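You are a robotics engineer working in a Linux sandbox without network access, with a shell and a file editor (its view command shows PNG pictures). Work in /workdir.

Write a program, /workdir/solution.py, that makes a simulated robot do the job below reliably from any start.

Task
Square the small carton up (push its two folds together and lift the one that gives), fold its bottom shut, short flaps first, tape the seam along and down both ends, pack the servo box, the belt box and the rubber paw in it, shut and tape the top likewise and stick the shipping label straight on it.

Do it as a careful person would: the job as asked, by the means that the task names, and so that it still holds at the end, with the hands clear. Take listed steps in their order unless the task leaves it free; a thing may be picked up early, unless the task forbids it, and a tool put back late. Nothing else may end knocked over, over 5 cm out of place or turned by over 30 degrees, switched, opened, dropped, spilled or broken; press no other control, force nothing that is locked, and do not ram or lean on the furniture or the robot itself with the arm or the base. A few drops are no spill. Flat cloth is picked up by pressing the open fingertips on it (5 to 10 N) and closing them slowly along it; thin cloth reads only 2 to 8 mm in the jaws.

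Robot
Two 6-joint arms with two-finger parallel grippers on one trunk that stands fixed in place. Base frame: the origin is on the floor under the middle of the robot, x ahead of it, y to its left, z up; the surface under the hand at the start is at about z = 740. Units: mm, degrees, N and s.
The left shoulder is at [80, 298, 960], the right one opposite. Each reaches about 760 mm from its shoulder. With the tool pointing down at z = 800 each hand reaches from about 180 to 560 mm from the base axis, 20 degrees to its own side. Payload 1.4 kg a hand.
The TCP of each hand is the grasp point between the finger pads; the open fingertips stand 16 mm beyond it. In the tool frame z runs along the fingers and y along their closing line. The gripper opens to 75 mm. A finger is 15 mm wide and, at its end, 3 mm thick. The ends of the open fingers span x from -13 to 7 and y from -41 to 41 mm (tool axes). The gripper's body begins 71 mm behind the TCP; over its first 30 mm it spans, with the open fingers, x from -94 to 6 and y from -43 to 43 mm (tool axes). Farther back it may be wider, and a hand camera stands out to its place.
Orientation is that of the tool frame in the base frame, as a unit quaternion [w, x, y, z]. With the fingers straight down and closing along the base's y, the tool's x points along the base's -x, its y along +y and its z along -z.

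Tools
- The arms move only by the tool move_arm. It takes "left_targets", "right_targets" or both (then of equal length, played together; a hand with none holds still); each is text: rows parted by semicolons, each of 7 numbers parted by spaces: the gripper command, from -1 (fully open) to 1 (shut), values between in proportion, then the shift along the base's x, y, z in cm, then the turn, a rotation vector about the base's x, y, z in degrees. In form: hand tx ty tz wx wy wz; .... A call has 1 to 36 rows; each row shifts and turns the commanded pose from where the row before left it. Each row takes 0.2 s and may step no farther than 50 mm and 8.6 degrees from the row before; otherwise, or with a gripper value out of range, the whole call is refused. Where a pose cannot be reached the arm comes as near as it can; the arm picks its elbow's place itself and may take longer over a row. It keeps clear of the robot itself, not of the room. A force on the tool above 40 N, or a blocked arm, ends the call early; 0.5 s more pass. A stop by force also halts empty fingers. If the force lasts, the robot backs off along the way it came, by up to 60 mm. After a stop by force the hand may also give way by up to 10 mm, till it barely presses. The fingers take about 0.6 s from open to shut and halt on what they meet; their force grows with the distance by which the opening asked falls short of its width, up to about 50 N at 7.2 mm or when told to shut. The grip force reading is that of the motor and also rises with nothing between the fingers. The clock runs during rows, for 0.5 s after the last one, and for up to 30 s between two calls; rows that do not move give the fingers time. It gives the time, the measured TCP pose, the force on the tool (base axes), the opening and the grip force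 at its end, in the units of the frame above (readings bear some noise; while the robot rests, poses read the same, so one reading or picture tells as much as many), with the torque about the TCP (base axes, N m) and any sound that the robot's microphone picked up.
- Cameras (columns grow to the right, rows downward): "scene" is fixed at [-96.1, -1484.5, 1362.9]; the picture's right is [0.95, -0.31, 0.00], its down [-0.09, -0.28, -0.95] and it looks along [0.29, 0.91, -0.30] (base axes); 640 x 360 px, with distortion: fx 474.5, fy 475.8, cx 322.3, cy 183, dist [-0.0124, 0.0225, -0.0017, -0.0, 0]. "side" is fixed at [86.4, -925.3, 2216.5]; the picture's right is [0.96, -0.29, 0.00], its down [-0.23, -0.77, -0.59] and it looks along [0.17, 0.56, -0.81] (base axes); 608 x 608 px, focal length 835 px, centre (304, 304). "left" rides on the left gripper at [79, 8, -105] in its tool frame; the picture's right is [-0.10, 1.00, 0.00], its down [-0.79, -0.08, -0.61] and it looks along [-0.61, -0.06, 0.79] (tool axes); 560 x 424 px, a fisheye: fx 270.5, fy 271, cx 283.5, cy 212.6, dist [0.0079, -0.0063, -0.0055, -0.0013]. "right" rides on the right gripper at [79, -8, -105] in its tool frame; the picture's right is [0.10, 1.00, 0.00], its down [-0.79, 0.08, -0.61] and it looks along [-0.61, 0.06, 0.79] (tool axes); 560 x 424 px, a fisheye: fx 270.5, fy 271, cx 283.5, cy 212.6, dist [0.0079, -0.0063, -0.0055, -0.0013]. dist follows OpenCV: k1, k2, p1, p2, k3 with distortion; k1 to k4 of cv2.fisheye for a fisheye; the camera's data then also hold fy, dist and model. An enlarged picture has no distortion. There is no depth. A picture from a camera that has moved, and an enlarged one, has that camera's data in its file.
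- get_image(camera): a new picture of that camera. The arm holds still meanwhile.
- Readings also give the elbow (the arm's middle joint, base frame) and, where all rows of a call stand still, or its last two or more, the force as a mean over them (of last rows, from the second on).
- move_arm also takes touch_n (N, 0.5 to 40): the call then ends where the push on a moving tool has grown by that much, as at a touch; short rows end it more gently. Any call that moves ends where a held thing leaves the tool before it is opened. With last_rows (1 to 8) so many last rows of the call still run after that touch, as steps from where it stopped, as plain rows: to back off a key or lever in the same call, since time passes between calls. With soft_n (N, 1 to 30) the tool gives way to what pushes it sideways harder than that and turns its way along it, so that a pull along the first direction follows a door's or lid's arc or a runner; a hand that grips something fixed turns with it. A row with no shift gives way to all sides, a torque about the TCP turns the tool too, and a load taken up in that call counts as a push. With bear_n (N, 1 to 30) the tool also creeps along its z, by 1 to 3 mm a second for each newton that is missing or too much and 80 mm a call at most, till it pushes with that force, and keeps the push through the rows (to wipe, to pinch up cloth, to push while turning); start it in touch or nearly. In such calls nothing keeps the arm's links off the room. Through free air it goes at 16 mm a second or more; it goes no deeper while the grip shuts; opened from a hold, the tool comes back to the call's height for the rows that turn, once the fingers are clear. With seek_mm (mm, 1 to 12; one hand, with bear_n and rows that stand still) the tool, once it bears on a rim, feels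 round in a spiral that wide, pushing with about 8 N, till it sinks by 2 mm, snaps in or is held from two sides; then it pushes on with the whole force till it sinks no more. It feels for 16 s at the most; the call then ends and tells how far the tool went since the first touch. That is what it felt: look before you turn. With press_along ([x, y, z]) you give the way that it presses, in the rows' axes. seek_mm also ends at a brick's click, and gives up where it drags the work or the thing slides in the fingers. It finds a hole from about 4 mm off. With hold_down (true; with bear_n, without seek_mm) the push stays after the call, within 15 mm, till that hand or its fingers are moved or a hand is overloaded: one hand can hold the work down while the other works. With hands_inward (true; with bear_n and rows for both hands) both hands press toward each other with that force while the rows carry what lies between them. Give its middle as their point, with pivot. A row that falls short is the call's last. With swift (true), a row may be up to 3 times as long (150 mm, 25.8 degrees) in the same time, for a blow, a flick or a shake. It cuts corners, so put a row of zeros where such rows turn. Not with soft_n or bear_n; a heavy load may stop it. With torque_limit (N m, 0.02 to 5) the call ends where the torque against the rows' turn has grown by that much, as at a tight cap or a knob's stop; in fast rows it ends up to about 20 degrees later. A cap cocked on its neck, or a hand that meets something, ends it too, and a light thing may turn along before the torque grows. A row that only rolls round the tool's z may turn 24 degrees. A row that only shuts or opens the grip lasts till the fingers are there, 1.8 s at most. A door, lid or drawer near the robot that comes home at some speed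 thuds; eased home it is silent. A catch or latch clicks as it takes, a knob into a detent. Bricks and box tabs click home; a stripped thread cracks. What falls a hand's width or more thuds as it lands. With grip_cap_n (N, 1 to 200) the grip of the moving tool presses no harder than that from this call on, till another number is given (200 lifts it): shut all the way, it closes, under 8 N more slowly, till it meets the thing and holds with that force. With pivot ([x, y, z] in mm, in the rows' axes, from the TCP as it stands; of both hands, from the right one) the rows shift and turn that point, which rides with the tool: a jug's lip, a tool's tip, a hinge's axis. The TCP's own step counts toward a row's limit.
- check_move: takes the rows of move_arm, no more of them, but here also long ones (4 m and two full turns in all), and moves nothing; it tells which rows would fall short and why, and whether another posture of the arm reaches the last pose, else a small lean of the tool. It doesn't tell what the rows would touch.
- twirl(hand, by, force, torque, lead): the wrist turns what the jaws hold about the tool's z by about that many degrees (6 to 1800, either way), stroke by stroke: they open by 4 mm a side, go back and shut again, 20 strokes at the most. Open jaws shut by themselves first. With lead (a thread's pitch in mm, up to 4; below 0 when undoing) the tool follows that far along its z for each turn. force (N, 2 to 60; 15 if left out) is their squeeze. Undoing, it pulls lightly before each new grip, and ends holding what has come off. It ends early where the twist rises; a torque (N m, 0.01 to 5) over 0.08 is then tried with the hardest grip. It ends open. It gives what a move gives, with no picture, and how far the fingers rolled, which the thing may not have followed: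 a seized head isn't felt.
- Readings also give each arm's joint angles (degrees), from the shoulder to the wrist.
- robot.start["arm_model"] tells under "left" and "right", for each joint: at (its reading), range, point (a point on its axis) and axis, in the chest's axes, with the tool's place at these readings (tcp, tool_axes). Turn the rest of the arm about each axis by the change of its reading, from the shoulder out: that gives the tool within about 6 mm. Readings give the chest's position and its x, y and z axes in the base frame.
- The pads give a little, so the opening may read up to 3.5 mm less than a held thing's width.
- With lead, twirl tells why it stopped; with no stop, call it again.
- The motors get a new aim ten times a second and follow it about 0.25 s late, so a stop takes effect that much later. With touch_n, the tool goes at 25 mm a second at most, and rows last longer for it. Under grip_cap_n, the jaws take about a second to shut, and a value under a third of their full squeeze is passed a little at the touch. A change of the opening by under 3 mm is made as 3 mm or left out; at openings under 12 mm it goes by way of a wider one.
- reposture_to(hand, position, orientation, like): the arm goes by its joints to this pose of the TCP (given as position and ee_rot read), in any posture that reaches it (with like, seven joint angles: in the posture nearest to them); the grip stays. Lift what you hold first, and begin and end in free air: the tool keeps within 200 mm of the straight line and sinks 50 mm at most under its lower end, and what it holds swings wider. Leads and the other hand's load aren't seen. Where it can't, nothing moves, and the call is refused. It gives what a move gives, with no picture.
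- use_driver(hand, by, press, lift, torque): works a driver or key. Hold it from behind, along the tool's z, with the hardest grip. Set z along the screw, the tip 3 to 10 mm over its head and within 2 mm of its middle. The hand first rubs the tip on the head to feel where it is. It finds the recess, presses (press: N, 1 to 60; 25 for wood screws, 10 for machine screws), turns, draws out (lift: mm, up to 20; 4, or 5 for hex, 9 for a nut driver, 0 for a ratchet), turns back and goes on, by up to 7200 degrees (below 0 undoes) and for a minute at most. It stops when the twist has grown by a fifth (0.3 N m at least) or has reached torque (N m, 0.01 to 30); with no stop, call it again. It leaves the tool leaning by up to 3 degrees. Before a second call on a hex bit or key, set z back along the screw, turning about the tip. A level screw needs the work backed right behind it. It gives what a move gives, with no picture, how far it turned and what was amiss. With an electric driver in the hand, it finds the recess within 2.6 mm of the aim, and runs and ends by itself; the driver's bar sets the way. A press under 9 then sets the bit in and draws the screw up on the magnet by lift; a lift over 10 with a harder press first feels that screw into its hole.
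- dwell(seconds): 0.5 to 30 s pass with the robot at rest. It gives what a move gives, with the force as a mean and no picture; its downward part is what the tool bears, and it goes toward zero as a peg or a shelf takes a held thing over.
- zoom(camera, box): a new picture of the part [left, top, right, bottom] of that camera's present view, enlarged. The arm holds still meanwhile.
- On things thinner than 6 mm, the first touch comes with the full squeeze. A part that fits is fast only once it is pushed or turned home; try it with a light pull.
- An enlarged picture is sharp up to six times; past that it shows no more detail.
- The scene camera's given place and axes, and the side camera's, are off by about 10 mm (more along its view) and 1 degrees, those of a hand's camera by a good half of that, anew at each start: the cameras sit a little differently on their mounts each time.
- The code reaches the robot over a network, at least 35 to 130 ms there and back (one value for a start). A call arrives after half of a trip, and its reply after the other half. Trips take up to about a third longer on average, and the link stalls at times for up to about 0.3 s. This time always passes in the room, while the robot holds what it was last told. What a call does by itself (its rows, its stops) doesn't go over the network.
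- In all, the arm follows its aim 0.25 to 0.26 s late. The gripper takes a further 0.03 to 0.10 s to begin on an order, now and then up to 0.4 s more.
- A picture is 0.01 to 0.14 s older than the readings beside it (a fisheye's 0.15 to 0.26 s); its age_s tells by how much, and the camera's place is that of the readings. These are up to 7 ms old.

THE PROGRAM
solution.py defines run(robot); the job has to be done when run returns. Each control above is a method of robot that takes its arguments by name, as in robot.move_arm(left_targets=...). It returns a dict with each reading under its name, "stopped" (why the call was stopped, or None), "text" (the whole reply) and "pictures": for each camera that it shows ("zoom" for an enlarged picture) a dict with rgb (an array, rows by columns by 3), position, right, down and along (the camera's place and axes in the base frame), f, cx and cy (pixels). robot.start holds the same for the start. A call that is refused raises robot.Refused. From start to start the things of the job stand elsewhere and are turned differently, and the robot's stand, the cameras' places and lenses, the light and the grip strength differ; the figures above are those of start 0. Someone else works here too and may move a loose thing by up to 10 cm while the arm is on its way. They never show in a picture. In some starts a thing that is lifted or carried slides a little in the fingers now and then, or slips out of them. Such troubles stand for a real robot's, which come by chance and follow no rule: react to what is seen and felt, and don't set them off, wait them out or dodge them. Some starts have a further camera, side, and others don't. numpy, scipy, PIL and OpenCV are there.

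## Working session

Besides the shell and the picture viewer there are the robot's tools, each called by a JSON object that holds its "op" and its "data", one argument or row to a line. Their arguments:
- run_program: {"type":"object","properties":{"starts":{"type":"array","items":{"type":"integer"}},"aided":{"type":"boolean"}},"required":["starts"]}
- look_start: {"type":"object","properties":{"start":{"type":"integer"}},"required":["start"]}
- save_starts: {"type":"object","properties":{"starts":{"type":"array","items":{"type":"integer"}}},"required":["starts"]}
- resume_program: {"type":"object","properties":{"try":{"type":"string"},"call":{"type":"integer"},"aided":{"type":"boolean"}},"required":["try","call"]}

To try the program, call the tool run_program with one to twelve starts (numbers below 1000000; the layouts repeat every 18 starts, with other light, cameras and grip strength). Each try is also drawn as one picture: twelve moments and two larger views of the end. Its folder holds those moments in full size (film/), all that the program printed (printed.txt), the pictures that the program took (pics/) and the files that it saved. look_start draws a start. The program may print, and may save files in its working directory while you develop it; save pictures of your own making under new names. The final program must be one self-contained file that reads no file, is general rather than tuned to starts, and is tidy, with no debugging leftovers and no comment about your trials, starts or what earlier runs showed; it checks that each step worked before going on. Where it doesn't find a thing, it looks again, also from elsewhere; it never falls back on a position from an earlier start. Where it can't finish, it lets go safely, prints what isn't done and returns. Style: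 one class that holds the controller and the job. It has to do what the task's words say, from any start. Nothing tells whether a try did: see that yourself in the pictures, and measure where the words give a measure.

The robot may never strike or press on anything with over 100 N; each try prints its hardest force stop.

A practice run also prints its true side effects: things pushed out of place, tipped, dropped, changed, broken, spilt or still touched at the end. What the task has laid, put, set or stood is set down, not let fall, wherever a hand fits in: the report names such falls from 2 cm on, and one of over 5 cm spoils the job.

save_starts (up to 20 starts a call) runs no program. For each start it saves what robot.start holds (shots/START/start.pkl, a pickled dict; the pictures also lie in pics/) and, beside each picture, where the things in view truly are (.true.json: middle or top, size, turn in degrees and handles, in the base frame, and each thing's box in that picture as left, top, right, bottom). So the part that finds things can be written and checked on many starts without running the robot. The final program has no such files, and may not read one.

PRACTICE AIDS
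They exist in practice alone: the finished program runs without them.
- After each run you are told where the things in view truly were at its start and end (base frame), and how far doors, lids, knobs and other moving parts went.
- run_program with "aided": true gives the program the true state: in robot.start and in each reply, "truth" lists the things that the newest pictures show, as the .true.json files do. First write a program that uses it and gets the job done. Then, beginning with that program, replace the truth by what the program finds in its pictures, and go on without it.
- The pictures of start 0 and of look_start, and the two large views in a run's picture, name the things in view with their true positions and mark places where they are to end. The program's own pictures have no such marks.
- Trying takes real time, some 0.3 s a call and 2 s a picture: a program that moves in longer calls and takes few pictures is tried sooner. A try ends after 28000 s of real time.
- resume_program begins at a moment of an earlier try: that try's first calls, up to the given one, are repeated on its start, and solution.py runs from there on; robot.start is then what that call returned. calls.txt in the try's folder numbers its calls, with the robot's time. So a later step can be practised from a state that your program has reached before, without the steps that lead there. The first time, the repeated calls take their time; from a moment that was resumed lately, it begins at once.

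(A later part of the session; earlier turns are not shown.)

```bash
cd /workdir && sed -n 331,800p src/f_job.py | cut -c1-135 | head -c 29500
```

```text
                result[hand] = Aim(frame.p - (LENGTH / 2 + CARD + gap) * inward, R,
                                   TIP - OPEN / 2 * np.sign(R[:, 1] @ inward) * Y, squeeze * (inward + 0.14 * Z),
                                   gives=inward * bool(squeeze))
            return result
        box = carton_box(self.carton)
        above = vec(0, 0, max(55, box.p[2] + box.half[2] + 15 - course[0][2]), 0)
        self.opening = {hand: OPEN for hand in HANDS}
        self.travel(**aims(*course[0] + above, 20))
        self.drive(gain=0.7, **aims(*course[0], 15))
        self.drive(**aims(*course[0], 6))
        self.drive(5, **aims(*course[0], 0, 5))
        self.carton = outcome
        for row in course[1:]:
            self.drive(**aims(*row, 0, 5))
        self.lag = {hand: lag / 3 for hand, lag in self.lag.items()}
        self.drive(gain=0.7, **aims(*course[-1], 16))
        self.drive(20, gain=0, **aims(*course[-1] + above, 25))

    def shift_carton(self, start, goal):
        """Clasp the carton along the line at x, y, z and yaw, and carry it just clear of the table to x, y and yaw."""
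        change = np.insert(goal, 2, start[2]) - start
        self.clasp([start + share * change + (0, 0, lift, 0)
                    for share, lift in ((0, 0), (0, 9), (0.35, 9), (0.7, 9), (1, 9), (1, 0))],
                   30, Carton(*goal, *self.carton[3:]))

    def swing_tube(self):
        """Turn the lying tube on the bench, so that the right hand has room to reach into it."""
        carton = self.carton
        line = at(carton_frame(carton), (WIDTH / 2 - 17) * cosd(carton.wall), 0, WIDTH * sind(carton.wall) - 10)
        self.shift_carton(np.r_[line, carton.yaw], np.r_[self.bench + (-5, 5), -48])

    def carry(self, lean, course):
        """Pinch the short flap at +x and take the carton through rows of x, y, yaw, roll and lift, to stand at the last."""
        carton, shear = self.carton, spin(Z, self.carton.wall - 90)
        reach = 74 if carton.lying else 62
        point = (LENGTH + CARD) / 2 * X + shear @ vec(-reach * sind(carton.flaps[1]), -22, HINGES[1] + reach)

        def aim(x, y, yaw, roll, lift, back=0, lean=lean):
            height = middle_height(carton) * cosd(roll) + (WIDTH / 2 + CARD) * sind(roll)
            body = Pose(vec(x, y, TABLE + height + lift), spin(Z, yaw) @ spin(X, roll))
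            return Aim(at(body, *point), body.R @ shear @ axes(mix(-Z, -Y, lean), -Y), back * Z)
        start = (*carton[:3], 90 * carton.lying)
        self.opening['right'] = 40
        self.travel(right=aim(*start, 70 * carton.lying, 55))
        self.settle(turn_gain=0.7, right=aim(*start, 0, 45))
        self.settle(3, 12, right=aim(*start, 0))
        pinched = 1.2 < self.grip('right', SHUT) < 6
        if pinched:
            start = course[-1][:4]
            self.carton = Carton(*start[:3], *carton[3:5], False, carton.shut)
            self.drive(gain=0, right=[aim(*row) for row in course])
            self.drive(5, gain=0, right=aim(*start, 1))
        self.grip('right', 30)
        self.drive(15, gain=0, right=aim(*start, 1, 55, min(lean, 5) if pinched else lean))

    def stand_up(self):
        """Roll the lying carton up, so that the end to be worked on is on top."""
        def roll():
            start, goal = vec(*self.carton[:3]), np.r_[self.bench - (8, 12), PACK_YAW if self.carton.shut else -150]
            self.carry(32, [(*start + share * (goal - start), angle, lift)
                            for share, angle, lift in ((0.06, 75, 10), (0.45, 45, 22), (0.75, 20, 22), (1, 0, 16))])
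        self.insist(lambda: not self.carton.lying, lambda: self.swing_tube() if self.carton.yaw < -60 else roll(), tries=5)

    def turn_to(self, place, yaw, within):
        """Bring the standing carton to a place and a heading: by a short flap while that stands up, else clasped."""
        def turn():
            start, goal = vec(*self.carton[:3]), np.r_[place, yaw - (self.carton.wall - 90) / 2]
            if self.carton.flaps[1] < 20:
                self.carry(-15, [(*start + share * (goal - start), 0, 10) for share in (0, 0.25, 0.5, 0.75, 1)])
            else:
                self.shift_carton(np.insert(start, 2, TABLE + top_of(self.carton) - 22), goal)

        def is_there():
            return norm(place - self.carton[:2]) < 3.5 * within and abs(yaw - yaw_of(square_frame(self.carton))) < within
        self.insist(is_there, turn)

    def tip_over(self):
        """Tip the carton on to a long wall, sliding it back on its edge to make room."""
        self.turn_to(self.bench, WORK_YAW - 6, 6)
        frame, height = square_frame(self.carton), top_of(self.carton)
        slides = grid(np.arange(-20, 51, 10), np.arange(-200, -129, 10), 0)
        far_end = grid(np.linspace(-115, 115, 7), (130 + height, 155 + height), 0)
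        room = on_map(self.free_room, at(frame, *np.moveaxis(slides[:, None] + far_end, -1, 0))).min(-1)
        off_table = np.maximum(15 - on_map(self.edge_room, at(frame, *(slides + (-60, 77, 0)).T)), 0)
        too_near = np.maximum(240 - at(frame, *(slides + (-113, 8, 0)).T)[:, 0], 0)
        slide = slides[np.argmin(np.maximum(20 - room, 0) + off_table + 3 * too_near + norm(slides + 150 * Y) / 8)]
        x, y, _ = at(frame, *slide + (77 + middle_height(self.carton)) * Y)
        self.clasp([np.r_[at(frame, *vec(0, 77, up) + share * slide + spin(X, -angle) @ vec(0, -134, height - 17)), yaw_of(frame)]
                    for angle, share, up in ((0, 0, 0), (10, 0, 0), (15, 0.5, 0), (21, 1, 0), (30, 1, -3), (42, 1, -3),
                                             (55, 1, -3), (70, 1, -3), (82, 1, 0), (90, 1, 0))],
                   42, Carton(x, y, yaw_of(frame), 180 - self.carton.wall, np.zeros(4), True, True))

    # ----------------------------------------------------------------------------------------------------- folding

    def flap_aims(self, flaps, angles, radii=56, pushes=0, sinks=2, ups=0):
        """Aims for the shut fingertips of both hands on opposite flaps; they push inward, or outward if pushes < 0."""
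        aims, frame = {}, square_frame(self.carton)
        for hand, (flap, angle, radius, push, sink, up) in zip(HANDS, np.broadcast(flaps, angles, radii, pushes, sinks, ups)):
            hinge = crease(self.carton, flap)
            inward = hinge.R[:, 0]
            if flaps == SHORT:
                side, lean = frame.R[:, 1], np.interp(angle, (0, 100), (15, 6))
                out, aside = np.interp(angle, (0, 80, 120, 150, 175), (11, 16, 11, 2, -7)), 1.3 * lean - 42
            else:
                side, lean, aside = frame.R[:, 0], 35 if hand == 'left' else -10, 0
                out = np.interp(angle, (-10, 0, 80), (0, 0, 12) if hand == 'left' else (8, 20, 30))
            normal = mix(inward, -Z, angle)
            point = hinge.p + radius * mix(Z, inward, angle) - sink * normal + aside * side + (1 + up) * Z
            R = jaw_axes(np.tan(np.radians(out)) * inward + np.tan(np.radians(lean)) * side - Z, inward, -side)
            aims[hand] = Aim(point, R, force=push * normal)
        return aims

    def bend(self, flaps, angles, radii, pushes, sinks=2):
        """Push two flaps to angles, and harder while a hand falls short."""
        aims = self.flap_aims(flaps, angles, radii, pushes, sinks)
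        for _ in range(3):
            if max(miss @ unit(aims[hand].force) for hand, miss in self.drive(**aims).items()) < 5:
                return

    def leave_flaps(self, flaps, angles, radii, rest):
        """Let flaps spring back through the angles, take the hands away, and expect the flaps to rest at `rest`."""
        for angle in angles:
            self.lag = {hand: lag / 2 for hand, lag in self.lag.items()}
            self.drive(gain=0, **self.flap_aims(flaps, angle, radii, sinks=12))
        self.drive(15, gain=0, **self.flap_aims(flaps, angles[-1], radii, sinks=25, ups=100 - np.array(radii)))
        folds = self.carton.flaps.copy()
        folds[list(flaps)] = rest
        self.carton = self.carton._replace(flaps=folds)

    def spread(self):
        """Bend the long flaps outward, so that the short ones pass between them."""
        self.opening = {hand: SHUT for hand in HANDS}
        self.travel(**self.flap_aims(LONG, 26, 46, sinks=-5, ups=55))
        for angle, push in ((26, 0), (5, 0), (-10, -5), (-20, -6.5), (-28, -6.5)):
            self.bend(LONG, angle, 46, push, -5)
        self.drive(gain=0, **self.flap_aims(LONG, 8, 46, sinks=-5))
        self.drive(15, gain=0, **self.flap_aims(LONG, 8, 46, sinks=-5, ups=60))
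        self.carton = self.carton._replace(flaps=np.r_[self.carton.flaps[:2], -5, -5])

    def fold(self, flaps, which):
        """Fold one of two opposite flaps down.

        The carton is too light to stay put meanwhile, so the other hand backs it up: low on the other flap
        while that is still stiff, else on the wall below it.
        """
        def pair(folding, backing):
            return np.roll([folding, backing], which)
        now, other = self.carton.flaps[np.roll(flaps, which)]
        brace, low = (12, 32) if other < 15 else (0, -12)
        radii, start, push = pair(62, low), pair(now - 22, 0), CREASE_MOMENTS[flaps[which]] / 62
        self.opening = {hand: SHUT for hand in HANDS}
        self.travel(**self.flap_aims(flaps, start, radii, sinks=pair(2, 26), ups=pair(50, 100 - low)))
        self.drive(gain=0.7, **self.flap_aims(flaps, start, radii, sinks=pair(2, 20)))
        self.bend(flaps, pair(now, 0), radii, 1)
        for angle in np.linspace(now, 87, 2 + int(80 - now) // 14)[1:]:
            self.bend(flaps, pair(angle, brace * min(1, 1.6 * cosd(angle))), radii, pair(push, push * cosd(angle)))
        self.wait(3)
        self.leave_flaps(flaps, [pair(angle, 0) for angle in (65, 42)], radii, pair(48, other))

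    def overfold(self):
        """Fold both short flaps far into the carton, so that they spring back no farther than to level."""
        start = self.carton.flaps[:2].min()
        self.opening = {hand: SHUT for hand in HANDS}
        self.travel(**self.flap_aims(SHORT, start - 18, 48, ups=50))
        self.drive(gain=0.7, **self.flap_aims(SHORT, start - 18, 48))
        for angle in [*np.linspace(start + 8, 150, 7), 162, 172]:
            self.bend(SHORT, angle, 48, np.interp(angle - start, (0, 40), (1, 6)) * np.interp(angle, (90, 120), (0.9, 0.7)))
        self.wait(3)
        self.leave_flaps(SHORT, (150, 130, 110, 85, 60), 48, 98)

    def fold_pair(self, flaps):
        for which, flap in enumerate(flaps):
            self.insist(lambda: self.carton.flaps[flap] > 36, lambda: self.fold(flaps, which))

    def fold_short_flaps(self):
        self.spread()
        self.fold_pair(SHORT)
        least = iter((88, 86, 76, 70))
        self.insist(lambda: self.carton.flaps[:2].min() > next(least), self.overfold)

    def fold_long_flaps(self):
        self.turn_to(self.bench, TAPE_YAW - 3, 5)
        self.fold_pair(LONG)

    # ------------------------------------------------------------------------------------------------------ taping

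    def press_shut(self):
        """Press both long flaps down with the left hand's two fingertips, and keep them so."""
        frame, top = square_frame(self.carton), top_of(self.carton)
        R = jaw_axes(way(frame, 0.7, 0, -1), frame.R[:, 1], -frame.R[:, 0])
        self.opening['left'] = OPEN
        self.travel(left=Aim(at(frame, -40, 0, top + 80), R))
        self.settle(left=Aim(at(frame, -40, 0, top + 62), R))
        for height, force, opening in ((47, 0, OPEN), (30, 6, OPEN), (15, 10, 60), (5, 13, 38), (1, 15, 30)):
            self.opening['left'] = opening
            self.drive(gain=0.4, left=Aim(at(frame, -40, 0, top + height), R, force=-force * Z))
        self.carton = self.carton._replace(flaps=np.full(4, 90.0))

    def holding_aim(self, height, force=0):
        frame = square_frame(self.carton)
        return Aim(at(frame, -60, 55, top_of(self.carton) + height),
                   jaw_axes(way(frame, 0.45, -0.8, -1), frame.R[:, 1], -frame.R[:, 0]), force=-force * Z)

    def hold_flap(self):
        """Hold the carton by pressing the left hand on a flap, clear of the seam."""
        self.opening['left'] = SHUT
        self.drive(15, gain=0, left=self.holding_aim(25))
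        for height, force in ((10, 0), (1, 8), (1, 14)):
            self.drive(gain=0.4, left=self.holding_aim(height, force))

    def run_tape(self, held):
        """Roll the tape up the near end wall, along the seam and down the far wall, and cut it.

        Tells whether it went on in one piece: tape rips as it leaves the roll, and snaps where it parts.
        """
        frame, top, sounds = square_frame(self.carton), top_of(self.carton), set()

        def aim(x, z, lean, press=0, facing=0, drag=0):
            normal = frame.R @ mix(X, Z, facing)
            pose = Pose(at(frame, x, 0, top + z), frame.R @ spin(-Y, lean) @ stack(-Z, X, -Y))
            return self.gun_aim(held, pose, ROLLER, drag * frame.R @ mix(Z, -X, facing) - press * normal, 1, normal * bool(press))

        def roll(*where, step=5, gain=0.5, **how):
            self.drive(step, 4, gain, gain, right=aim(*where, **how))
            sounds.update(re.findall('rip|snap', self.heard))

        def stick(*where, **how):
            for press in (3, 5, 6, 7):
                roll(*where, press, **how)
                if 'rip' in self.heard:
                    break
            return max(press, 5) + 1
        self.travel(right=aim(165, 10, -5))
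        held = self.gun_in_hand(held)
        for x, gain in ((145, 0.7), (135, 0.5), (130, 0.3)):
            roll(x, -39, -5, step=10, gain=gain)
        free = self.lag['right'][:3].copy()
        press = stick(120, -39, -5)
        for z in (-30, -21, -14):
            roll(118, z, -5, press, drag=1.5)
        if 'rip' not in sounds:
            raise RuntimeError('the tape does not take hold')
        roll(118, -7, -5, 2, gain=0)
        self.lag['right'][:3] = free
        roll(114, 12, -5, gain=0, drag=1)
        roll(96, 12, -5, gain=0.3, facing=90, drag=1)
        roll(94, 7, -5, 9, 90, 1)
        roll(75, 7, -5, 9, 90, 2)
        self.withdraw('left', back=0, up=24)
        self.hold_flap()
        for x, lean in ((50, 8), (22, 20), (-8, 32), (-40, 42), (-70, 50), (-90, 52), (-100, 52)):
            roll(x, 7, lean, 9, 90, 2, step=8)
        self.lag['right'][:3] = free
        roll(-104, 11, 52, gain=0)
        roll(-130, 11, 52, gain=0.3, facing=90, drag=1)
        for x, z in ((-132, -15), (-128, -17)):
            roll(x, z, 52, gain=0.3, facing=180, drag=1)
        press = stick(-122, -18, 52, facing=180, drag=1)
        roll(-122, -31, 52, press, 180, 2)
        whole = 'snap' not in sounds
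        roll(-122, -44, 52, press, 180, 2)
        for lean in range(47, 20, -5):
            roll(-122, -44, lean, 3, 180)
            if 'snap' in self.heard:
                break
        roll(-142, -41, lean, step=10, gain=0)
        self.withdraw('left', up=60)
        self.travel(left=HOME)
        roll(-150, 45, lean, step=12, gain=0)
        return whole

    def tape(self):
        def once():
            nonlocal whole
            self.park_gun()
            self.turn_to(self.bench, TAPE_YAW, 8)
            self.press_shut()
            self.see_carton()
            self.take_gun(TAPE_GRIP, HOIST)
            self.drive(15, gain=0, right=[self.gun_at(TAPE_GRIP, *stage) for stage in
                                          ((self.gun, 5), (self.gun, 20), (HOIST, 20), (HOIST, 120))])
            whole = self.run_tape(TAPE_GRIP)
            self.bring_gun_back(TAPE_GRIP, HOIST)
        whole = False
        self.insist(lambda: whole and self.sealed, once, lambda: (self.see_gun(), self.see_tape()), tries=4)

    # ----------------------------------------------------------------------------------------------------- packing

    def item_aim(self, frame, grip, height):
        """The aim that holds a thing `height` above where it would lie in this frame."""
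        return Aim(at(frame, grip.offset, 0, 24 + height),
                   frame.R @ spin(X, grip.tilt) @ spin(Y, grip.lean) @ axes(-Z, X), ZERO)

    def berth_of(self, thing):
        """Where a thing goes in the carton. The paw goes on the servo box, or beside it if that lies too far off."""
        berth = BERTHS[thing.name]
        if thing is not PAW:
            return berth
        aside = (local(square_frame(self.carton), self.sights[SERVO.name].p) - berth.p) * (X + Y)
        if abs(aside[0]) < 32:
            return berth._replace(p=berth.p + np.clip(aside, -12, 12))
        x = -np.sign(aside[0]) * max(56 - abs(aside[0]), 0)
        return berth._replace(p=berth.p + (x, 0, -28), lean=berth.lean - x / 3)

    def berth_way(self, berth):
        """Aims that lead from above the carton down between its flaps to a berth."""
        frame, (x, y, z) = square_frame(self.carton), berth.p
        return [self.item_aim(Pose(at(frame, x, share * y, 0), frame.R), berth._replace(tilt=share * berth.tilt), height)
                for height, share in ((208, 0.3), (136, 0.4), (86, 0.7), (34 + z / 2 + 8, 1), (z, 1))]

    def choose_grip(self, thing):
        """From which side and how aslant to take a thing, so that the arm keeps off its limits, the feeder and the carton.
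        Only right beside the feeder may the hand also tilt sideways."""
        sight, berth, label = self.sights[thing.name], BERTHS[thing.name], self.sights[LABEL.name]
        boxes = Box(at(label, 13, 0, -38), label.R, vec(73, 60, 38)), carton_box(self.carton)

        def rated(turn, lean, tilt):
            frame, grip = Pose(sight.p, sight.R @ spin(Z, turn)), berth._replace(lean=lean, tilt=tilt)
            q, margins = zip(*[inverse('left', Pose(*self.item_aim(frame, grip, height)[:2])) for height in (0, 50, 110)])
            rooms = [box_gap(box, *self.spheres('left', np.array(q))).min() for box in boxes]
            strain = abs(lean - berth.lean) / 3 + abs(tilt) / 3
            return min(2 * min(margins), *rooms, 25) + min(margins) / 20 - strain, rooms[0], frame, grip
        for tilts in ((0,), (-10, 0, 10)):
            choices = grid(np.arange(0, 360, 30 if thing is PAW else 180), np.arange(-18, berth.lean + 26, 2), tilts)
            _, off_feeder, frame, grip = max((rated(*choice) for choice in choices), key=lambda rating: rating[0])
            if off_feeder > 3:
                break
        return frame, grip

    def take_item(self, thing):
        """Grip a thing across its width, after a last look from close by."""
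        self.opening['left'] = thing.size[1] + 21
        frame, grip = self.choose_grip(thing)
        self.travel(left=self.item_aim(frame, grip, 110))
        self.settle(4, turn_gain=0.7, left=self.item_aim(frame, grip, 90))
        if not self.spot(self.picture('left'), thing, frame.p, 25):
            raise RuntimeError(f'the {thing.name} is no longer where it was')
        sight = self.sights[thing.name]
        frame = Pose(sight.p, frame.R @ spin(Z, (thing is not PAW) * wrap(yaw_of(sight) - yaw_of(frame), 180)))
        self.settle(turn_gain=0.7, left=self.item_aim(frame, grip, 42))
        self.lower('left', [self.item_aim(frame, grip, height) for height in (10, 0)])
        if np.abs(self.grip('left', SHUT, grip_cap_n=22) + 1.5 - vec(*thing.size[1:])).min() > 6:
            raise RuntimeError(f'the {thing.name} is not in the jaws')
        spheres = local(self.item_aim(frame, grip, 0), at(frame, vec(-1, 0, 1) * (sight.size[0] / 2 - 20), 0, 16))
        self.carries('left', np.c_[spheres, np.full(3, 28)],
                     lambda: self.set_down([self.item_aim(frame, grip, height) for height in (110, 40, 0)]))
        self.drive(12, gain=0, left=[self.item_aim(frame, grip, height) for height in (10, 110)])

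    def set_down(self, aims):
        """Lower what the left hand holds through these aims, let go of it at the last, and come up the same way."""
        self.travel(left=aims[0])
        self.settle(3, left=aims[0])
        for aim in aims[1:-1]:
            self.drive(gain=0.7, left=aim)
        self.drive(8, gain=0, left=aims[-1])
        self.carries('left', ())
        self.grip('left', self.width('left') + 13, grip_cap_n=200)
        self.drive(gain=0, left=aims[-2::-1])

    def is_packed(self, thing):
        return (np.abs(local(square_frame(self.carton), self.sights[thing.name].p)[:2]) < (LENGTH / 2, WIDTH / 2)).all()

    def pack(self, thing):
        def put_in():
            berth, frame = self.berth_of(thing), square_frame(self.carton)
            self.take_item(thing)
            self.set_down(self.berth_way(berth))
            self.sights[thing.name] = Sight(at(frame, *berth.p), frame.R, thing.size)

        def look():
            inside = at(square_frame(self.carton), vec(0, -60, 40), 0, 0)[:, :2]
            self.see_thing(thing, BOARD, [(390, 280), (420, 370), (380, 190), *inside, (400, 450), (460, 230), (340, 120)])
        self.travel(right=HOME)
        look()
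        self.insist(lambda: self.is_packed(thing), put_in, look, tries=5)

    def pack_all(self):
        self.see_label()
        while self.to_pack:
            self.pack(self.to_pack[0])
            del self.to_pack[0]
            self.see_carton()

    # --------------------------------------------------------------------------------------------------- the label

    def label_aim(self, frame, x, z, pitch=30):
        return Aim(at(frame, x, 0, z), frame.R @ axes(mix(X, -Z, pitch), Y) @ spin(Y, self.slant))

    def label_place(self):
        frame = square_frame(self.carton)
        return Pose(at(frame, 0, LABEL_Y, top_of(self.carton)), frame.R)

    def choose_slant(self, frame):
        """Choose how slantwise to take the label, so that the arm keeps off its limits and off the carton."""
        merits = {}
        for self.slant in range(-35, 21, 5):
            aims = [self.label_aim(frame, x, z) for x, z in ((-133, 95), (-75, 0), (-43, 0))]
            q, margins = zip(*[inverse('left', Pose(aim.p - aim.R @ TIP, aim.R)) for aim in aims])
            room = box_gap(carton_box(self.carton), *self.spheres('left', np.array(q))).min()
            merits[self.slant] = min(*margins, 10) + min(room, 30) / 2 - abs(self.slant) / 8
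        self.slant = max(merits, key=merits.get)

    def take_label(self):
        """Pinch the end of the label that stands out over the feeder, and peel the label off."""
        frame = self.sights[LABEL.name]
        self.opening['left'] = 30
        self.choose_slant(frame)
        self.travel(left=self.label_aim(frame, -110, 85, 35))
        self.settle(3, turn_gain=0.7, left=self.label_aim(frame, -95, 25))
        frame = self.label_on_feeder(frame)
        if frame is None:
            raise RuntimeError('the label is no longer where it was')
        self.settle(1.5, turn_gain=0.7, left=self.label_aim(frame, -75, 0))
        self.settle(1.5, 8, 0.7, left=self.label_aim(frame, -43, 0))
        self.grip('left', SHUT)
        self.drive(6, gain=0, left=[self.label_aim(frame, x, z) for x, z in ((-47, 14), (-93, 45), (-133, 95))])
        hanging = at(frame, *vec([25, -18, -12], [25, 18, -12], [62, -18, -46], [62, 18, -46]).T)
        self.carries('left', np.c_[local(self.label_aim(frame, 0, 0), hanging) + TIP, np.full(4, 26)], self.lay_label)

    def lay_label(self):
        """Lay the label down from its hanging end on, press it on with the right hand, and rub it down."""
        place = self.label_place()
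        R = axes(way(place, -0.3, 0.45, -1), -place.R[:, 0])

        def finger(x, y, z, force=0):
            return Aim(at(place, x, y, z), R, force=-force * Z)
        self.opening['right'] = SHUT
        self.travel(left=self.label_aim(place, -17, 105), right=finger(100, -20, 75))
        self.settle(1.5, turn_gain=0.8, left=self.label_aim(place, -17, 85))
        self.drive(8, turn_gain=0.5, left=self.label_aim(place, -17, 70))
        for angle in (36, 28, 18, 10, 4):
            pitch = min(30, 20 + angle / 2)
            self.drive(6, gain=0.4, left=self.label_aim(place, 57 - 99.5 * cosd(angle), 99.5 * sind(angle), pitch))
        for x, z, force in ((25, 25, 0), (18, 8, 0), (18, 0, 6)):
            self.drive(gain=0.4 * (force == 0), right=finger(x, 0, z, force))
        self.carries('left', ())
        self.sights[LABEL.name] = Sight(*place, LABEL.size)
        self.grip('left', 11)
        self.drive(6, gain=0, left=[self.label_aim(place, x, z, 22) for x, z in ((-62, 12), (-92, 37), (-110, 90))])
        self.travel(left=self.holding_aim(60))
        self.hold_flap()
        strokes = [(-50, 0, 0, 5), (50, 0, 0, 5)]
        for y in (17, -25):
            strokes += [(50, y, 18), (-50, y, 18), (-50, y, 0, 5), (50, y, 0, 5)]
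        self.drive(12, gain=0, right=[finger(*where) for where in strokes])
        self.withdraw(*HANDS, back=0, up=70)

    def stick_label(self):
        def is_on():
            return norm(self.sights[LABEL.name].p - self.label_place().p) < 45

        def stick():
            self.turn_to(self.bench, WORK_YAW - 6, 6)
            self.take_label()
            self.lay_label()

        def look():
            self.see_carton()
            place = self.label_place().p
            if not (is_on() and any(self.spot(self.look('left', place, bearing, 75, 300), LABEL, place, 80)
                                    for bearing in (130, 200, 70))):
                self.see_label()
        self.see_label()
        self.insist(is_on, stick, look, tries=4)
        skew = wrap(yaw_of(self.sights[LABEL.name]) - yaw_of(self.label_place()), 180)
        if abs(skew) > 6:
            raise RuntimeError(f'it sticks {abs(skew):.0f} degrees askew')

    # ----------------------------------------------------------------------------------------------------- the job
```

```bash
cd /workdir && sed -n 800,831p src/f_job.py; sed -n 465,590p runs/099_start146/calls.txt | awk '{printf "%s %s %s | ", $1,$2,substr($4,1,4)}'; echo; sed -n 1,87p src/a_head.py
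```

```text
    def steps(self):
        def shut(end):
            return [(f'turn the carton to shut its {end}', lambda: self.turn_to(self.bench, WORK_YAW, 6)),
                    (f'fold the short flaps of the {end}', self.fold_short_flaps),
                    (f'fold the long flaps of the {end}', self.fold_long_flaps),
                    (f'tape the {end}', self.tape)]
        return [('survey the table', self.survey), ('lay the tape gun ready', self.park_gun),
                ('lay the flat carton out', self.lay_out), ('square the carton up', self.square_up),
                ('stand it on its top', self.stand_up), *shut('bottom'),
                ('tip the carton over', lambda: self.insist(lambda: self.carton.lying, self.tip_over, self.see_tipped)),
                ('stand it on its bottom', self.stand_up), ('turn it for packing', lambda: self.turn_to(self.dock, PACK_YAW, 5)),
                ('pack the servo box, the belt box and the rubber paw', self.pack_all), *shut('top'),
                ('stick the label on', self.stick_label), ('put the tape gun back', self.return_gun)]

    def work(self):
        """Take the steps in their order. A step that fails is tried once more, after a fresh look."""
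        steps = self.steps()
        for number, (_, step) in enumerate(steps):
            def again():
                if number:
                    self.see_gun()
                    self.see_carton()
                step()
            if not self.attempt(step) and (self.held or not self.attempt(again)):
                print(f'Not done: {"; ".join(name for name, _ in steps[number:])}.')
                return
        print('The carton is packed, taped and labelled.')


def run(robot):
    Packer(robot).work()
465 1033.9 move | 466 1035.2 move | 467 1036.4 move | 468 1037.2 move | 469 1038.9 move | 470 1040.1 move | 471 1043.2 move | 472 1048.2 move | 473 1048.3 get_ | 474 1048.4 get_ | 475 1053.7 move | 476 1057.3 move | 477 1061.1 move | 478 1062.8 move | 479 1063.8 move | 480 1066.4 move | 481 1067.8 move | 482 1069.7 move | 483 1071.6 move | 484 1072.8 move | 485 1074.5 move | 486 1076.2 move | 487 1077.8 move | 488 1079.2 move | 489 1080.5 move | 490 1082.1 move | 491 1083.6 move | 492 1086.3 move | 493 1091.7 move | 494 1091.8 get_ | 495 1092.0 get_ | 496 1103.7 move | 497 1108.8 move | 498 1112.6 move | 499 1114.3 move | 500 1115.3 move | 501 1117.8 move | 502 1118.7 move | 503 1120.2 move | 504 1121.7 move | 505 1122.9 move | 506 1123.7 move | 507 1125.4 move | 508 1126.6 move | 509 1129.9 move | 510 1135.3 move | 511 1135.4 get_ | 512 1135.5 get_ | 513 1141.1 move | 514 1144.8 move | 515 1148.6 move | 516 1150.2 move | 517 1151.2 move | 518 1153.9 move | 519 1155.3 move | 520 1157.1 move | 521 1158.9 move | 522 1160.2 move | 523 1161.6 move | 524 1163.4 move | 525 1165.0 move | 526 1166.5 move | 527 1167.7 move | 528 1169.1 move | 529 1170.6 move | 530 1173.2 move | 531 1174.0 repo | 532 1180.1 move | 533 1180.2 get_ | 534 1180.3 get_ | 535 1188.9 move | 536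 1190.0 move | 537 1194.8 move | 538 1194.9 get_ | 539 1199.1 move | 540 1205.4 move | 541 1205.5 get_ | 542 1205.6 get_ | 543 1209.7 move | 544 1215.3 move | 545 1217.0 move | 546 1217.8 move | 547 1220.5 move | 548 1221.6 move | 549 1222.8 move | 550 1224.0 move | 551 1225.3 move | 552 1226.2 move | 553 1227.8 move | 554 1229.2 move | 555 1232.3 move | 556 1237.2 move | 557 1237.3 get_ | 558 1237.4 get_ | 559 1242.6 move | 560 1247.3 move | 561 1248.9 move | 562 1249.9 move | 563 1252.7 move | 564 1254.1 move | 565 1256.1 move | 566 1257.7 move | 567 1259.0 move | 568 1260.5 move | 569 1261.9 move | 570 1263.5 move | 571 1265.0 move | 572 1266.2 move | 573 1268.0 move | 574 1269.2 move | 575 1271.9 move | 576 1272.7 repo | 577 1278.0 move | 578 1278.1 get_ | 579 1278.2 get_ | 580 1289.2 move | 581 1291.0 move | 582 1291.8 move | 583 1293.2 move | 584 1294.0 move | 585 1295.1 move | 586 1301.6 move | 587 1302.8 move | 588 1303.9 move | 589 1305.7 move | 590 1306.9 move | 
"""Make up, pack, tape and label a small carton with a two-armed robot.

The arms are soft and read their poses some millimetres wrong. So the job begins with a survey, in which
the hand cameras calibrate the arms and map the table. From then on each step looks, acts and looks again.
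Units are mm, degrees and N, and places are given in the base frame unless they say otherwise.
"""
import re
from collections import namedtuple
from contextlib import suppress
from types import SimpleNamespace

import cv2
import numpy as np
from scipy.linalg import block_diag
from scipy.spatial.distance import cdist
from scipy.spatial.transform import Rotation

X, Y, Z = np.eye(3)
ZERO = np.zeros(3)
TABLE = 740.0

# The robot
HANDS = ('left', 'right')
SIDE = {'left': -1, 'right': 1}
OTHER = {'left': 'right', 'right': 'left'}
SHOULDER = {'left': np.array([60.0, 300, 960]), 'right': np.array([60.0, -300, 960])}
SHOULDER_LINK, UPPER_ARM, FOREARM, WRIST_LINK, ELBOW_BEND = 20.0, 264.0, 252.25, 74.0, 13.76
WRIST_TO_TCP = np.array([44.0, 0, 166.3])
JOINT_RANGE = np.array([[-148, 173], [-88, 118], [ELBOW_BEND + 19, 175], [-88, 88], [2, 178], [-118, 118]])
STIFFNESS = np.array([80, 80, 80, 11.5, 11.5, 11.5])    # N m per radian at the motors
PLAY = np.array([0, 0.04, 0.12, 0.35, 1.0, 0])          # degrees per N m that the motors do not read
HOME = np.array([-10, 12, 95, 68, 90, -10])
OPEN, SHUT = 75.0, 0.0
TIP = np.array([0, 0, 16.0])
CAMERA = np.array([79.0, 0, -105])
GAZE = np.array([-0.3, 0, 0.954])                       # the line of sight that the fingers leave free
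SURVEY_JOINTS = np.array([[0, 19, 106, 49, 131, -84], [27, 15, 119, 1, 99, -86], [24, 42, 60, 77, 78, -93],
                          [31, 40, 89, 76, 144, -101], [62, 14, 131, 62, 143, 3], [51, 31, 78, 72, 93, 103],
                          [19, 26, 93, 52, 53, 77], [-6, 16, 107, 56, 49, 78], [-31, 10, 140, -15, 43, 101]])

MAP_STEP = 5.0
MAP_X, MAP_Y = np.arange(150, 800, MAP_STEP), np.arange(-780, 500, MAP_STEP)

# The carton: inner size, the heights of its walls (the short ones are lower), its flaps and the tape's width
LENGTH, WIDTH, CARD, FLAP, TAPE = 220.0, 150.0, 3.5, 76.0, 48.0
HINGES = np.array([44.0, 44, 48, 48])    # from the middle of the walls at -x, +x, -y and +y
CREASE_MOMENTS = (300.0, 300, 420, 420)    # N mm
SHORT, LONG = (0, 1), (3, 2)    # the flaps that the left and the right hand fold

# The tape gun as it lies on its side, with x from its handle to its roller
HUB = np.array([37.0, 11, 29])
HANDLE = np.array([-90.0, -15, 29])
ROLLER = np.array([143.0, -45, 29])
GUN_CENTRE, GUN_WEIGHT = np.array([15.0, -5, 26]), 5.0
HOIST = np.array([430.0, -430, 55, 0])    # where it is lifted and lowered, well inside the table's edges: x, y, yaw and roll
TURNOVER = np.array([430.0, -440, -113, 180])    # where it is turned over if it has fallen on its wrong side

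# The things to pack lie on a board about as thick as the carton's floor, and the label on a feeder
BOARD, FEEDER = TABLE + 8, TABLE + 75
LABEL_Y = -28.0    # where the label goes, from the seam

SURE = 0.16    # the least score at which a fit of the carton's edges is believed

# The carton's heading while its short flaps are folded, while it is shut and taped, and while it is packed
WORK_YAW, TAPE_YAW, PACK_YAW = -39.0, -31.0, -132.0

Pose = namedtuple('Pose', 'p R')
Box = namedtuple('Box', 'p R half')
# The tool's point `tip` is to be at p and to exert force and moment there; along `gives` it goes where the work lets it.
Aim = namedtuple('Aim', 'p R tip force moment gives', defaults=(TIP, ZERO, ZERO, ZERO))

# The carton's middle and heading, the angle between its walls, the fold of the flaps at the end that is worked on,
# whether it lies on a long wall, whether its other end is shut, and whether the end that is worked on is taped.
Carton = namedtuple('Carton', 'x y yaw wall flaps lying shut taped', defaults=(False,))
# A thing's parts for many guesses at once: their middles, their half axes as columns, and which of them are round.
Solids = namedtuple('Solids', 'centres halves round')

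# A small thing: the measure of its colour and the levels of that to try, its size, and its corners for a size.
Thing = namedtuple('Thing', 'name measure levels size corners')
# Where a thing was seen: the frame of its underside, and its size as it lies.
Sight = namedtuple('Sight', 'p R size')
# Where a thing goes in the carton, how far from its middle it is gripped, and how the tool leans along and across it.
Berth = namedtuple('Berth', 'p offset lean tilt')

TRUNK = [Box(np.array([60.0, 0, 821]), np.eye(3), np.array([100, 400, 36])),
         Box(np.array([-30.0, 0, 1000]), np.eye(3), np.array([40, 60, 300]))]
```

```bash
cd /workdir && cat src/d_arm.py
```

```text
class Packer:
    """The controller of both arms, what it sees, and the job."""

    def __init__(self, robot):
        self.robot = robot
        self.reading = robot.start
        self.random = np.random.default_rng(0)
        self.errors = {hand: np.zeros(12) for hand in HANDS}    # of six joint readings, camera place and camera turn
        self.mount = {}    # each hand camera's pose on its tool, as told
        self.wood = {}    # the table's tint in each hand camera
        self.order = {hand: self.read_pose(hand) for hand in HANDS}    # the commanded poses, in the robot's own terms
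        self.lag = {hand: np.zeros(6) for hand in HANDS}    # what has to be added to an aim for the hand to get there
        self.opening = {hand: OPEN for hand in HANDS}
        self.load = {hand: () for hand in HANDS}    # spheres that cover what a hand holds
        self.busy = {hand: False for hand in HANDS}    # whether a hand presses on something or holds it
        self.heard = ''
        self.floor = TABLE + 130    # free travel stays above this height
        self.edge_room = self.free_room = None    # maps of the distance to the table's edge and to the things on it
        self.leaflet = self.gun = None
        self.carton = self.last_seen = None    # the carton as it should now be, and as it was last seen
        self.sealed = False    # whether the end that is worked on was seen to be fully taped
        self.bench = self.dock = None    # where the carton is folded and taped, and where it is packed
        self.park = self.gun_home = None    # where the gun lies ready, and where it belongs
        self.held = {}    # the width of what a hand carries, and how to lay that down should the job break off
        self.slant = 0    # how far the fingers that hold the label point aside of its length
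        self.to_pack = [SERVO, BELT, PAW]
        self.sights = {}    # where the small things were last seen

    # ------------------------------------------------------------------------------------------------ the arms

    def read_pose(self, hand):
        w, x, y, z = self.reading[f'{hand}_ee_rot']
        return Pose(vec(*self.reading[f'{hand}_position']), Rotation.from_quat([x, y, z, w]).as_matrix())

    def width(self, hand):
        return self.reading[f'{hand}_width']

    def true_pose(self, hand, read):
        return shifted(hand, read, lambda *arm: self.errors[hand][:6] + droop(*arm))

    def as_read(self, hand, true):
        return shifted(hand, true, lambda *arm: -self.errors[hand][:6] - droop(*arm))

    def pose(self, hand):
        return self.true_pose(hand, self.read_pose(hand))

    def joints(self, hand):
        return inverse(hand, self.order[hand])[0]

    def command(self, hand, aim):
        """The pose to order for an aim, and whether it is turned as asked.

        Where the arm falls short, the tool leans outward, or else the joints stop at their ends.
        """
        def order(lean):
            R = spin(np.cross(aim.p - SHOULDER[hand], Z), lean) @ turned(self.lag[hand][3:]) @ aim.R
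            pose = Pose(aim.p + self.lag[hand][:3] - R @ aim.tip, R)
            return pose if inverse(hand, pose)[1] < -12 else self.as_read(hand, loaded(hand, pose, aim.p, aim.force, aim.moment))
        for lean in range(0, 41, 2):
            pose = order(lean)
            if inverse(hand, pose)[1] > 2:
                return pose, lean == 0
        q, margin = inverse(hand, order(0))
        if margin < -10:
            raise RuntimeError(f'the {hand} hand cannot reach {aim.p.round()}')
        return forward(hand, np.clip(q, *(JOINT_RANGE + (3, -3)).T))[0], False

    def play(self, paths, step=35, swing=7, rest=0, **options):
        """Move hands together through lists of commanded poses, in rows of at most `step` mm and `swing` degrees."""
        rows = []
        for leg in zip(*[zip([self.order[hand], *path], path) for hand, path in paths.items()]):
            moves = np.array([np.r_[end.p - start.p, rotvec(end.R @ start.R.T)] for start, end in leg])
            count = 1 + int(max(norm(moves[:, :3]).max() / step, norm(moves[:, 3:]).max() / swing))
            rows += [moves / count] * count
        rows += [np.zeros((len(paths), 6))] * rest
        self.heard = ''
        for first in range(0, len(rows), 36):
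            self.run_rows(list(paths), np.array(rows[first:first + 36]), options)

    def run_rows(self, hands, rows, options):
        """Make one call with rows of shifts and turns for each hand, and keep track of the commanded poses."""
        targets = {f'{hand}_targets': rows_text(self.opening[hand], rows[:, i]) for i, hand in enumerate(hands)}
        self.reading = self.robot.move_arm(**targets, **options)
        self.heard += str(self.reading.get('heard') or '')
        trouble = self.reading['stopped']
        short = re.search(r'(left|right) hand out of reach.*?row (\d+).*?by ([\d.]+) mm and ([\d.]+)', self.reading['text'])
        if short and rows.any() and not trouble:
            trouble, rows = short[0], rows[:int(short[2])]
            last = rows[-1, hands.index(short[1])]
            rows[-1] *= max(1 - (float(short[3]) + 5 * float(short[4])) / (norm(last[:3]) + 5 * norm(last[3:]) + 1e-6), 0)
        for row in rows:
            for hand, move in zip(hands, row):
                self.order[hand] = Pose(self.order[hand].p + move[:3], turned(move[3:]) @ self.order[hand].R)
        if self.reading['stopped']:
            self.order = {hand: self.read_pose(hand) for hand in HANDS}
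        for hand, (width, _) in list(self.held.items()):
            if self.width(hand) < width - 8 or f'({hand} hand): the held thing left' in str(trouble):
                self.carries(hand, ())
                trouble = f'the {hand} hand has lost what it held'
        if trouble:
            raise RuntimeError(f'a move ended early: {trouble}')

    def carries(self, hand, spheres, put_back=None):
        """Note the spheres that cover what a hand now holds, if anything, and how to lay it down."""
        self.load[hand] = spheres
        self.held.pop(hand, None)
        if put_back:
            self.held[hand] = self.width(hand), put_back

    def drive(self, step=12, swing=5, gain=0.5, turn_gain=0.0, **aims):
        """Move hands in straight lines to an aim or through a list of aims, and learn how far they lag behind."""
        aims = {hand: aim if isinstance(aim, list) else [aim] for hand, aim in aims.items()}
        commands = {hand: [self.command(hand, aim) for aim in path] for hand, path in aims.items()}
        self.play({hand: [pose for pose, _ in path] for hand, path in commands.items()}, step, swing)
        misses = {}
        for hand, path in aims.items():
            aim, pose, as_asked = path[-1], self.pose(hand), commands[hand][-1][1]
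            self.busy[hand] = aim.force.any() or len(self.load[hand]) > 0
            misses[hand] = aim.p - at(pose, *aim.tip)
            self.lag[hand] = self.lag[hand] + np.r_[gain * (misses[hand] - aim.gives * (misses[hand] @ aim.gives)),
                                                    turn_gain * as_asked * rotvec(aim.R @ pose.R.T)]
            self.lag[hand] = np.clip(self.lag[hand], -vec(25, 25, 25, 8, 8, 8), vec(25, 25, 25, 8, 8, 8))
        return misses

    def settle(self, within=2.0, step=15, turn_gain=0.0, **aims):
        """Drive to aims in free air, and again until the hands are there."""
        for _ in range(4):
            if max(map(norm, self.drive(step, gain=0.8, turn_gain=turn_gain, **aims).values())) < within:
                return

    def lower(self, hand, aims):
        """Bring open fingers down round a thing in short steps, and give up if they land on it."""
        for aim in aims:
            if self.drive(10, **{hand: aim})[hand][2] < -5 and self.reading[f'{hand}_wrist_force'][2] > 5:
                raise RuntimeError(f'the {hand} hand comes down on something')

    def grip(self, hand, opening, **options):
        self.opening[hand] = opening
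        self.play({hand: [self.order[hand]]}, **options)
        return self.width(hand)

    def wait(self, seconds):
        self.reading = self.robot.dwell(seconds=seconds)

    def room(self, hand, q):
        """How much room postures have, beyond a margin, to the table's things, the robot, the leaflet and the carton."""
        centres, radii = self.spheres(hand, q)
        other, other_radii = self.spheres(OTHER[hand], inverse(OTHER[hand], self.read_pose(OTHER[hand]))[0])
        apart = (cdist(centres.reshape(-1, 3), other) - other_radii).min(-1).reshape(centres.shape[:-1])
        from_base = norm(centres[..., :-17, :2] - SHOULDER[hand][:2]) - radii[:-17]
        boxes = TRUNK + [box for box in (self.leaflet, self.carton and carton_box(self.carton)) if box]
        return stack((centres[..., 2] - radii).min(-1) - self.floor, (apart - radii).min(-1) - 45, from_base.min(-1) - 90,
                     *[box_gap(box, centres, radii) - 25 for box in boxes])

    def spheres(self, hand, q):
        return arm_spheres(hand, q + self.errors[hand][:6], self.opening[hand], self.load[hand])

    def route(self, hand, goal):
        """Joint angles along a short free way to the posture `goal`, or None. Near its ends it may have less room."""
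        start = self.joints(hand)
        lever = vec(6, 6, 5, 3, 3, 2)
        noise = self.random.normal(size=(400, 2, 6)) * np.linspace(0.3, 1.6, 400)[:, None, None] * (12, 12, 14, 18, 14, 14)
        vias = np.array([0.8 * start + 0.2 * goal, 0.2 * start + 0.8 * goal]) + noise - vec(0, 8, 3, -6, 0, 0)
        vias[::3] = (start + goal) / 2 + 1.5 * noise[::3, :1] - vec(0, 10, 3, -6, 0, 0)
        ways = [np.vstack([start, via, goal]) for via in np.clip(vias, JOINT_RANGE[:, 0] + 6, JOINT_RANGE[:, 1] - 6)]
        ways.sort(key=lambda corners: norm(np.diff(corners, axis=0) * lever).sum())
        for corners in [np.array([start, goal])] + ways:
            marks = np.r_[0, np.cumsum(norm(np.diff(corners, axis=0) * lever) + 1e-6)]
            gone = np.linspace(0, marks[-1], int(marks[-1] / 20) + 2)
            q = stack(*[np.interp(gone, marks, angles) for angles in corners.T])
            room = self.room(hand, q)
            least = np.minimum(room[0] + 0.1 * gone[:, None], room[-1] + 0.1 * gone[::-1, None])
            if (room > np.minimum(least, 0) - 3).all() and np.allclose(inverse(hand, forward(hand, q)[0])[0], q):
                return q
        return None

    def travel(self, **goals):
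        """Bring hands through free air, one after the other, to aims or to joint angles. An idle hand makes way."""
        idle = {hand for hand in HANDS if not self.busy[hand]}
        for hand, goal in goals.items():
            idle.discard(hand)
            self.lag[hand] = np.zeros(6)
            q = inverse(hand, self.command(hand, goal)[0])[0] if isinstance(goal, Aim) else goal
            may_yield = idle and q is not HOME
            path = None if may_yield and self.room(hand, q)[1] < 0 else self.route(hand, q)
            if path is None and may_yield:
                self.travel(**{OTHER[hand]: HOME})
                path = self.route(hand, q)
            if path is None:
                raise RuntimeError(f'the {hand} hand finds no free way')
            self.follow(hand, path)

    def follow(self, hand, path):
        self.lag[hand] = np.zeros(6)
        self.play({hand: [Pose(p, R) for p, R in zip(*forward(hand, path[1:])[0])]}, rest=2)

    def anchor(self, hand):
        """If a hand in free air rests well off the sum of its rows, order that pose anew in absolute terms."""
        order, read = self.order[hand], self.read_pose(hand)
        if not any(self.busy.values()) and (norm(order.p - read.p) > 7 or norm(rotvec(order.R @ read.R.T)) > 2):
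            x, y, z, w = Rotation.from_matrix(order.R).as_quat().tolist()
            with suppress(self.robot.Refused):
                self.reading = self.robot.reposture_to(hand=hand, position=order.p.tolist(), orientation=[w, x, y, z],
                                                       like=self.reading[f'{hand}_joint angles'])

    # --------------------------------------------------------------------------------------------- the cameras

    def camera_pose(self, view):
        tool, errors, mount = self.true_pose(view.hand, view.tool), self.errors[view.hand], self.mount[view.hand]
        return Pose(at(tool, *mount.p + errors[6:9]), tool.R @ turned(errors[9:]) @ mount.R)

    def picture(self, hand, show_load=False):
        """A view from a hand's camera, with the mask of the pixels that the robot does not cover."""
        shot = self.robot.get_image(camera=hand)['pictures'][hand]
        tool = self.read_pose(hand)
        self.mount.setdefault(hand, Pose(local(tool, shot['position']), tool.R.T @ axes(shot['along'], shot['right'])))
        view = SimpleNamespace(hand=hand, rgb=shot['rgb'], tint=tint_of(shot['rgb']), tool=tool, edges={},
                               dist=shot['dist'], focal=vec(shot['f'], shot['fy']), centre=vec(shot['cx'], shot['cy']))
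        view.p, view.R = self.camera_pose(view)
        view.clear = cv2.circle(np.zeros(view.rgb.shape[:2], np.uint8), view.centre.astype(int), 272, 255, -1)
        for arm in HANDS:
            centres, radii = arm_spheres(arm, inverse(arm, self.pose(arm))[0], self.width(arm),
                                         () if show_load else self.load[arm])
            for centre, radius in zip(local(view, centres), radii):
                if centre[2] > 0.3 * norm(centre) > 0.4 * radius:
                    cv2.circle(view.clear, pixels(view, centre).astype(int),
                               int(view.focal[0] * np.arcsin(radius / norm(centre))) + 8, 0, -1)
        return view

    def way_to_view(self, hand, target, bearing, elevation, distance):
        """A route to where a hand's camera faces a point from about this bearing, elevation and distance, or None."""
        stray = self.random.normal(size=(3000, 3)) * np.linspace(0.3, 2, 3000)[:, None]
        eyes = target + (distance + 30 * stray[:, :1]) * mix(heading(bearing + 15 * stray[:, 1]), Z,
                                                            np.minimum(elevation + 8 * stray[:, 2], 88))
        R = axes(target - eyes, heading(self.random.uniform(0, 360, 3000))) @ axes(GAZE, X).T
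        q, margin = inverse(hand, Pose(eyes - R @ CAMERA, R))
        cost = dot(stray, stray) + norm(q - self.joints(hand)) / 40
        for batch in np.array_split(np.argsort(np.where(margin > 8, cost, np.inf))[:1500], 10):
            goals = q[batch][(margin[batch] > 8) & (self.room(hand, q[batch]).min(-1) > 5)]
            for path in (self.route(hand, goal) for goal in goals[:2]):
                if path is not None:
                    return path
        return None

    def face(self, hand, target, bearing, elevation=55, distance=380):
        """Turn a hand's camera on a point from the side that is asked for, or else from the side of its own shoulder."""
        if self.pose(hand).p[2] > self.floor:
            self.opening[hand] = SHUT
        x, y, _ = SHOULDER[hand] - target
        for side in ((bearing, elevation), (atand(y, x), 50)):
            path = self.way_to_view(hand, target, *side, distance)
            if path is not None:
                self.follow(hand, path)
                return self.anchor(hand)
        raise RuntimeError(f'the {hand} camera finds no place to look from')

    def look(self, hand, *where):
        self.face(hand, *where)
        return self.picture(hand)

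    def calibrate(self, views):
        """Adjust views, features and the arms' errors until they agree. Returns the well-placed features."""
        tracks = feature_tracks(views)
        count, size = len(tracks), 6 * len(views)
        view_of, uv = map(np.array, zip(*[sight for track in tracks for sight in track]))
        point_of = np.repeat(np.arange(count), [len(track) for track in tracks])
        rays = np.array([bearings(views[i], pixel) for i, pixel in zip(view_of, uv)])
        lens = views[0]
        for turn, scale in enumerate([15] * 3 + [6] * 3 + [2.5] * 3 + [1] * 9):
            eyes, R = np.array([view.p for view in views])[view_of], np.array([view.R for view in views])[view_of]
            if turn in (0, 3, 6, 9):
                points, good = triangulate(eyes, (R @ rays[..., None])[..., 0], point_of, count)
            seen = points[point_of] - eyes
            inside = (seen[:, None] @ R)[:, 0]
            error = pixels(lens, inside) - pixels(lens, rays)
            by_point = stack(*[pixels(lens, inside + 1e-3 * e) - pixels(lens, inside) for e in (X, Y, Z)]) \
                @ R.transpose(0, 2, 1) * 1e3
            by_view = np.concatenate([-by_point, np.cross(by_point, seen[:, None])], -1)
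            weight = (good[point_of] / (1 + dot(error, error) / scale ** 2) / max(0.4, scale / 3) ** 2)[:, None, None]
            point_t, view_t = weight * by_point.transpose(0, 2, 1), weight * by_view.transpose(0, 2, 1)
            firmness = sum_by(point_of, point_t @ by_point, count) * (1 + 1e-4 * np.eye(3)) + 1e-7 * np.eye(3)
            point_pull = sum_by(point_of, point_t @ error[..., None], count)[..., 0]
            if turn == 12:
                bare = cv2.erode(np.float32(norm(self.table_tints(views)[..., 1:]) < 0.06), np.ones((3, 3)))
                sure = good & (np.linalg.inv(firmness)[:, 2, 2] < 6) & (on_map(bare, points) > 0.5)
                sure &= np.abs(points[:, 2] - TABLE) < 25
                on_top = sure & (np.abs(points[:, 2] - np.median(points[sure, 2])) < 6)
            if turn >= 12:
                firmness[on_top, 2, 2] += 0.25
                point_pull[on_top, 2] += 0.25 * (points[on_top, 2] - TABLE)
            spread = np.linalg.inv(firmness)
            link = np.zeros((count, len(views), 6, 3))
            link[point_of, view_of] = view_t @ by_point
            link = link.reshape(count, size, 3)
            matrix, pull = self.arm_terms(views)
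            matrix[:size, :size] += block_diag(*sum_by(view_of, view_t @ by_view, len(views))) \
                - np.tensordot(link @ spread, link, ((0, 2), (0, 2)))
            pull[:size] += sum_by(view_of, view_t @ error[..., None], len(views)).ravel() \
                - (link @ spread @ point_pull[..., None]).sum(0)[:, 0]
            change = -np.linalg.solve(matrix, pull)
            points = points - (spread @ (point_pull + change[:size] @ link)[..., None])[..., 0]
            for view, step in zip(views, change[:size].reshape(-1, 6)):
                view.p, view.R = view.p + step[:3], turned(np.degrees(step[3:])) @ view.R
            for hand, step in zip(HANDS, change[size:].reshape(2, 12)):
                self.errors[hand] = self.errors[hand] + step
        if (np.bincount(view_of, good[point_of] & (norm(error) < 1), len(views)) > 20).mean() < 0.6:
            raise RuntimeError('the survey shows too little to calibrate the arms')
        return points[good & (np.trace(spread, axis1=1, axis2=2) < 9)]

    def arm_terms(self, views):
        """Normal equations that tie each view to its arm, and keep the arms' errors small."""
        size = 6 * len(views)
        prior = np.tile(np.repeat([1.5, 1.5, 5, 0.35], 3) ** -2.0, 2)
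        slack = np.repeat([0.6, np.radians(0.09)], 3) ** -2.0
        matrix = np.diag(np.r_[np.zeros(size), prior])
        pull = np.r_[np.zeros(size), prior * np.concatenate([self.errors[hand] for hand in HANDS])]
        for i, view in enumerate(views):
            expected = self.camera_pose(view)
            tool, places, directions = forward(view.hand, inverse(view.hand, view.tool)[0])
            by_joints = np.radians(np.vstack([np.cross(directions, expected.p - places).T, directions.T]))
            slope = np.zeros((6, size + 24))
            slope[:, 6 * i:6 * i + 6] = np.eye(6)
            first = size + 12 * HANDS.index(view.hand)
            slope[:, first:first + 12] = -np.hstack([by_joints, block_diag(tool.R, np.radians(tool.R))])
            matrix += slope.T * slack @ slope
            pull += slope.T * slack @ np.r_[view.p - expected.p, np.radians(rotvec(view.R @ expected.R.T))]
        return matrix, pull
```

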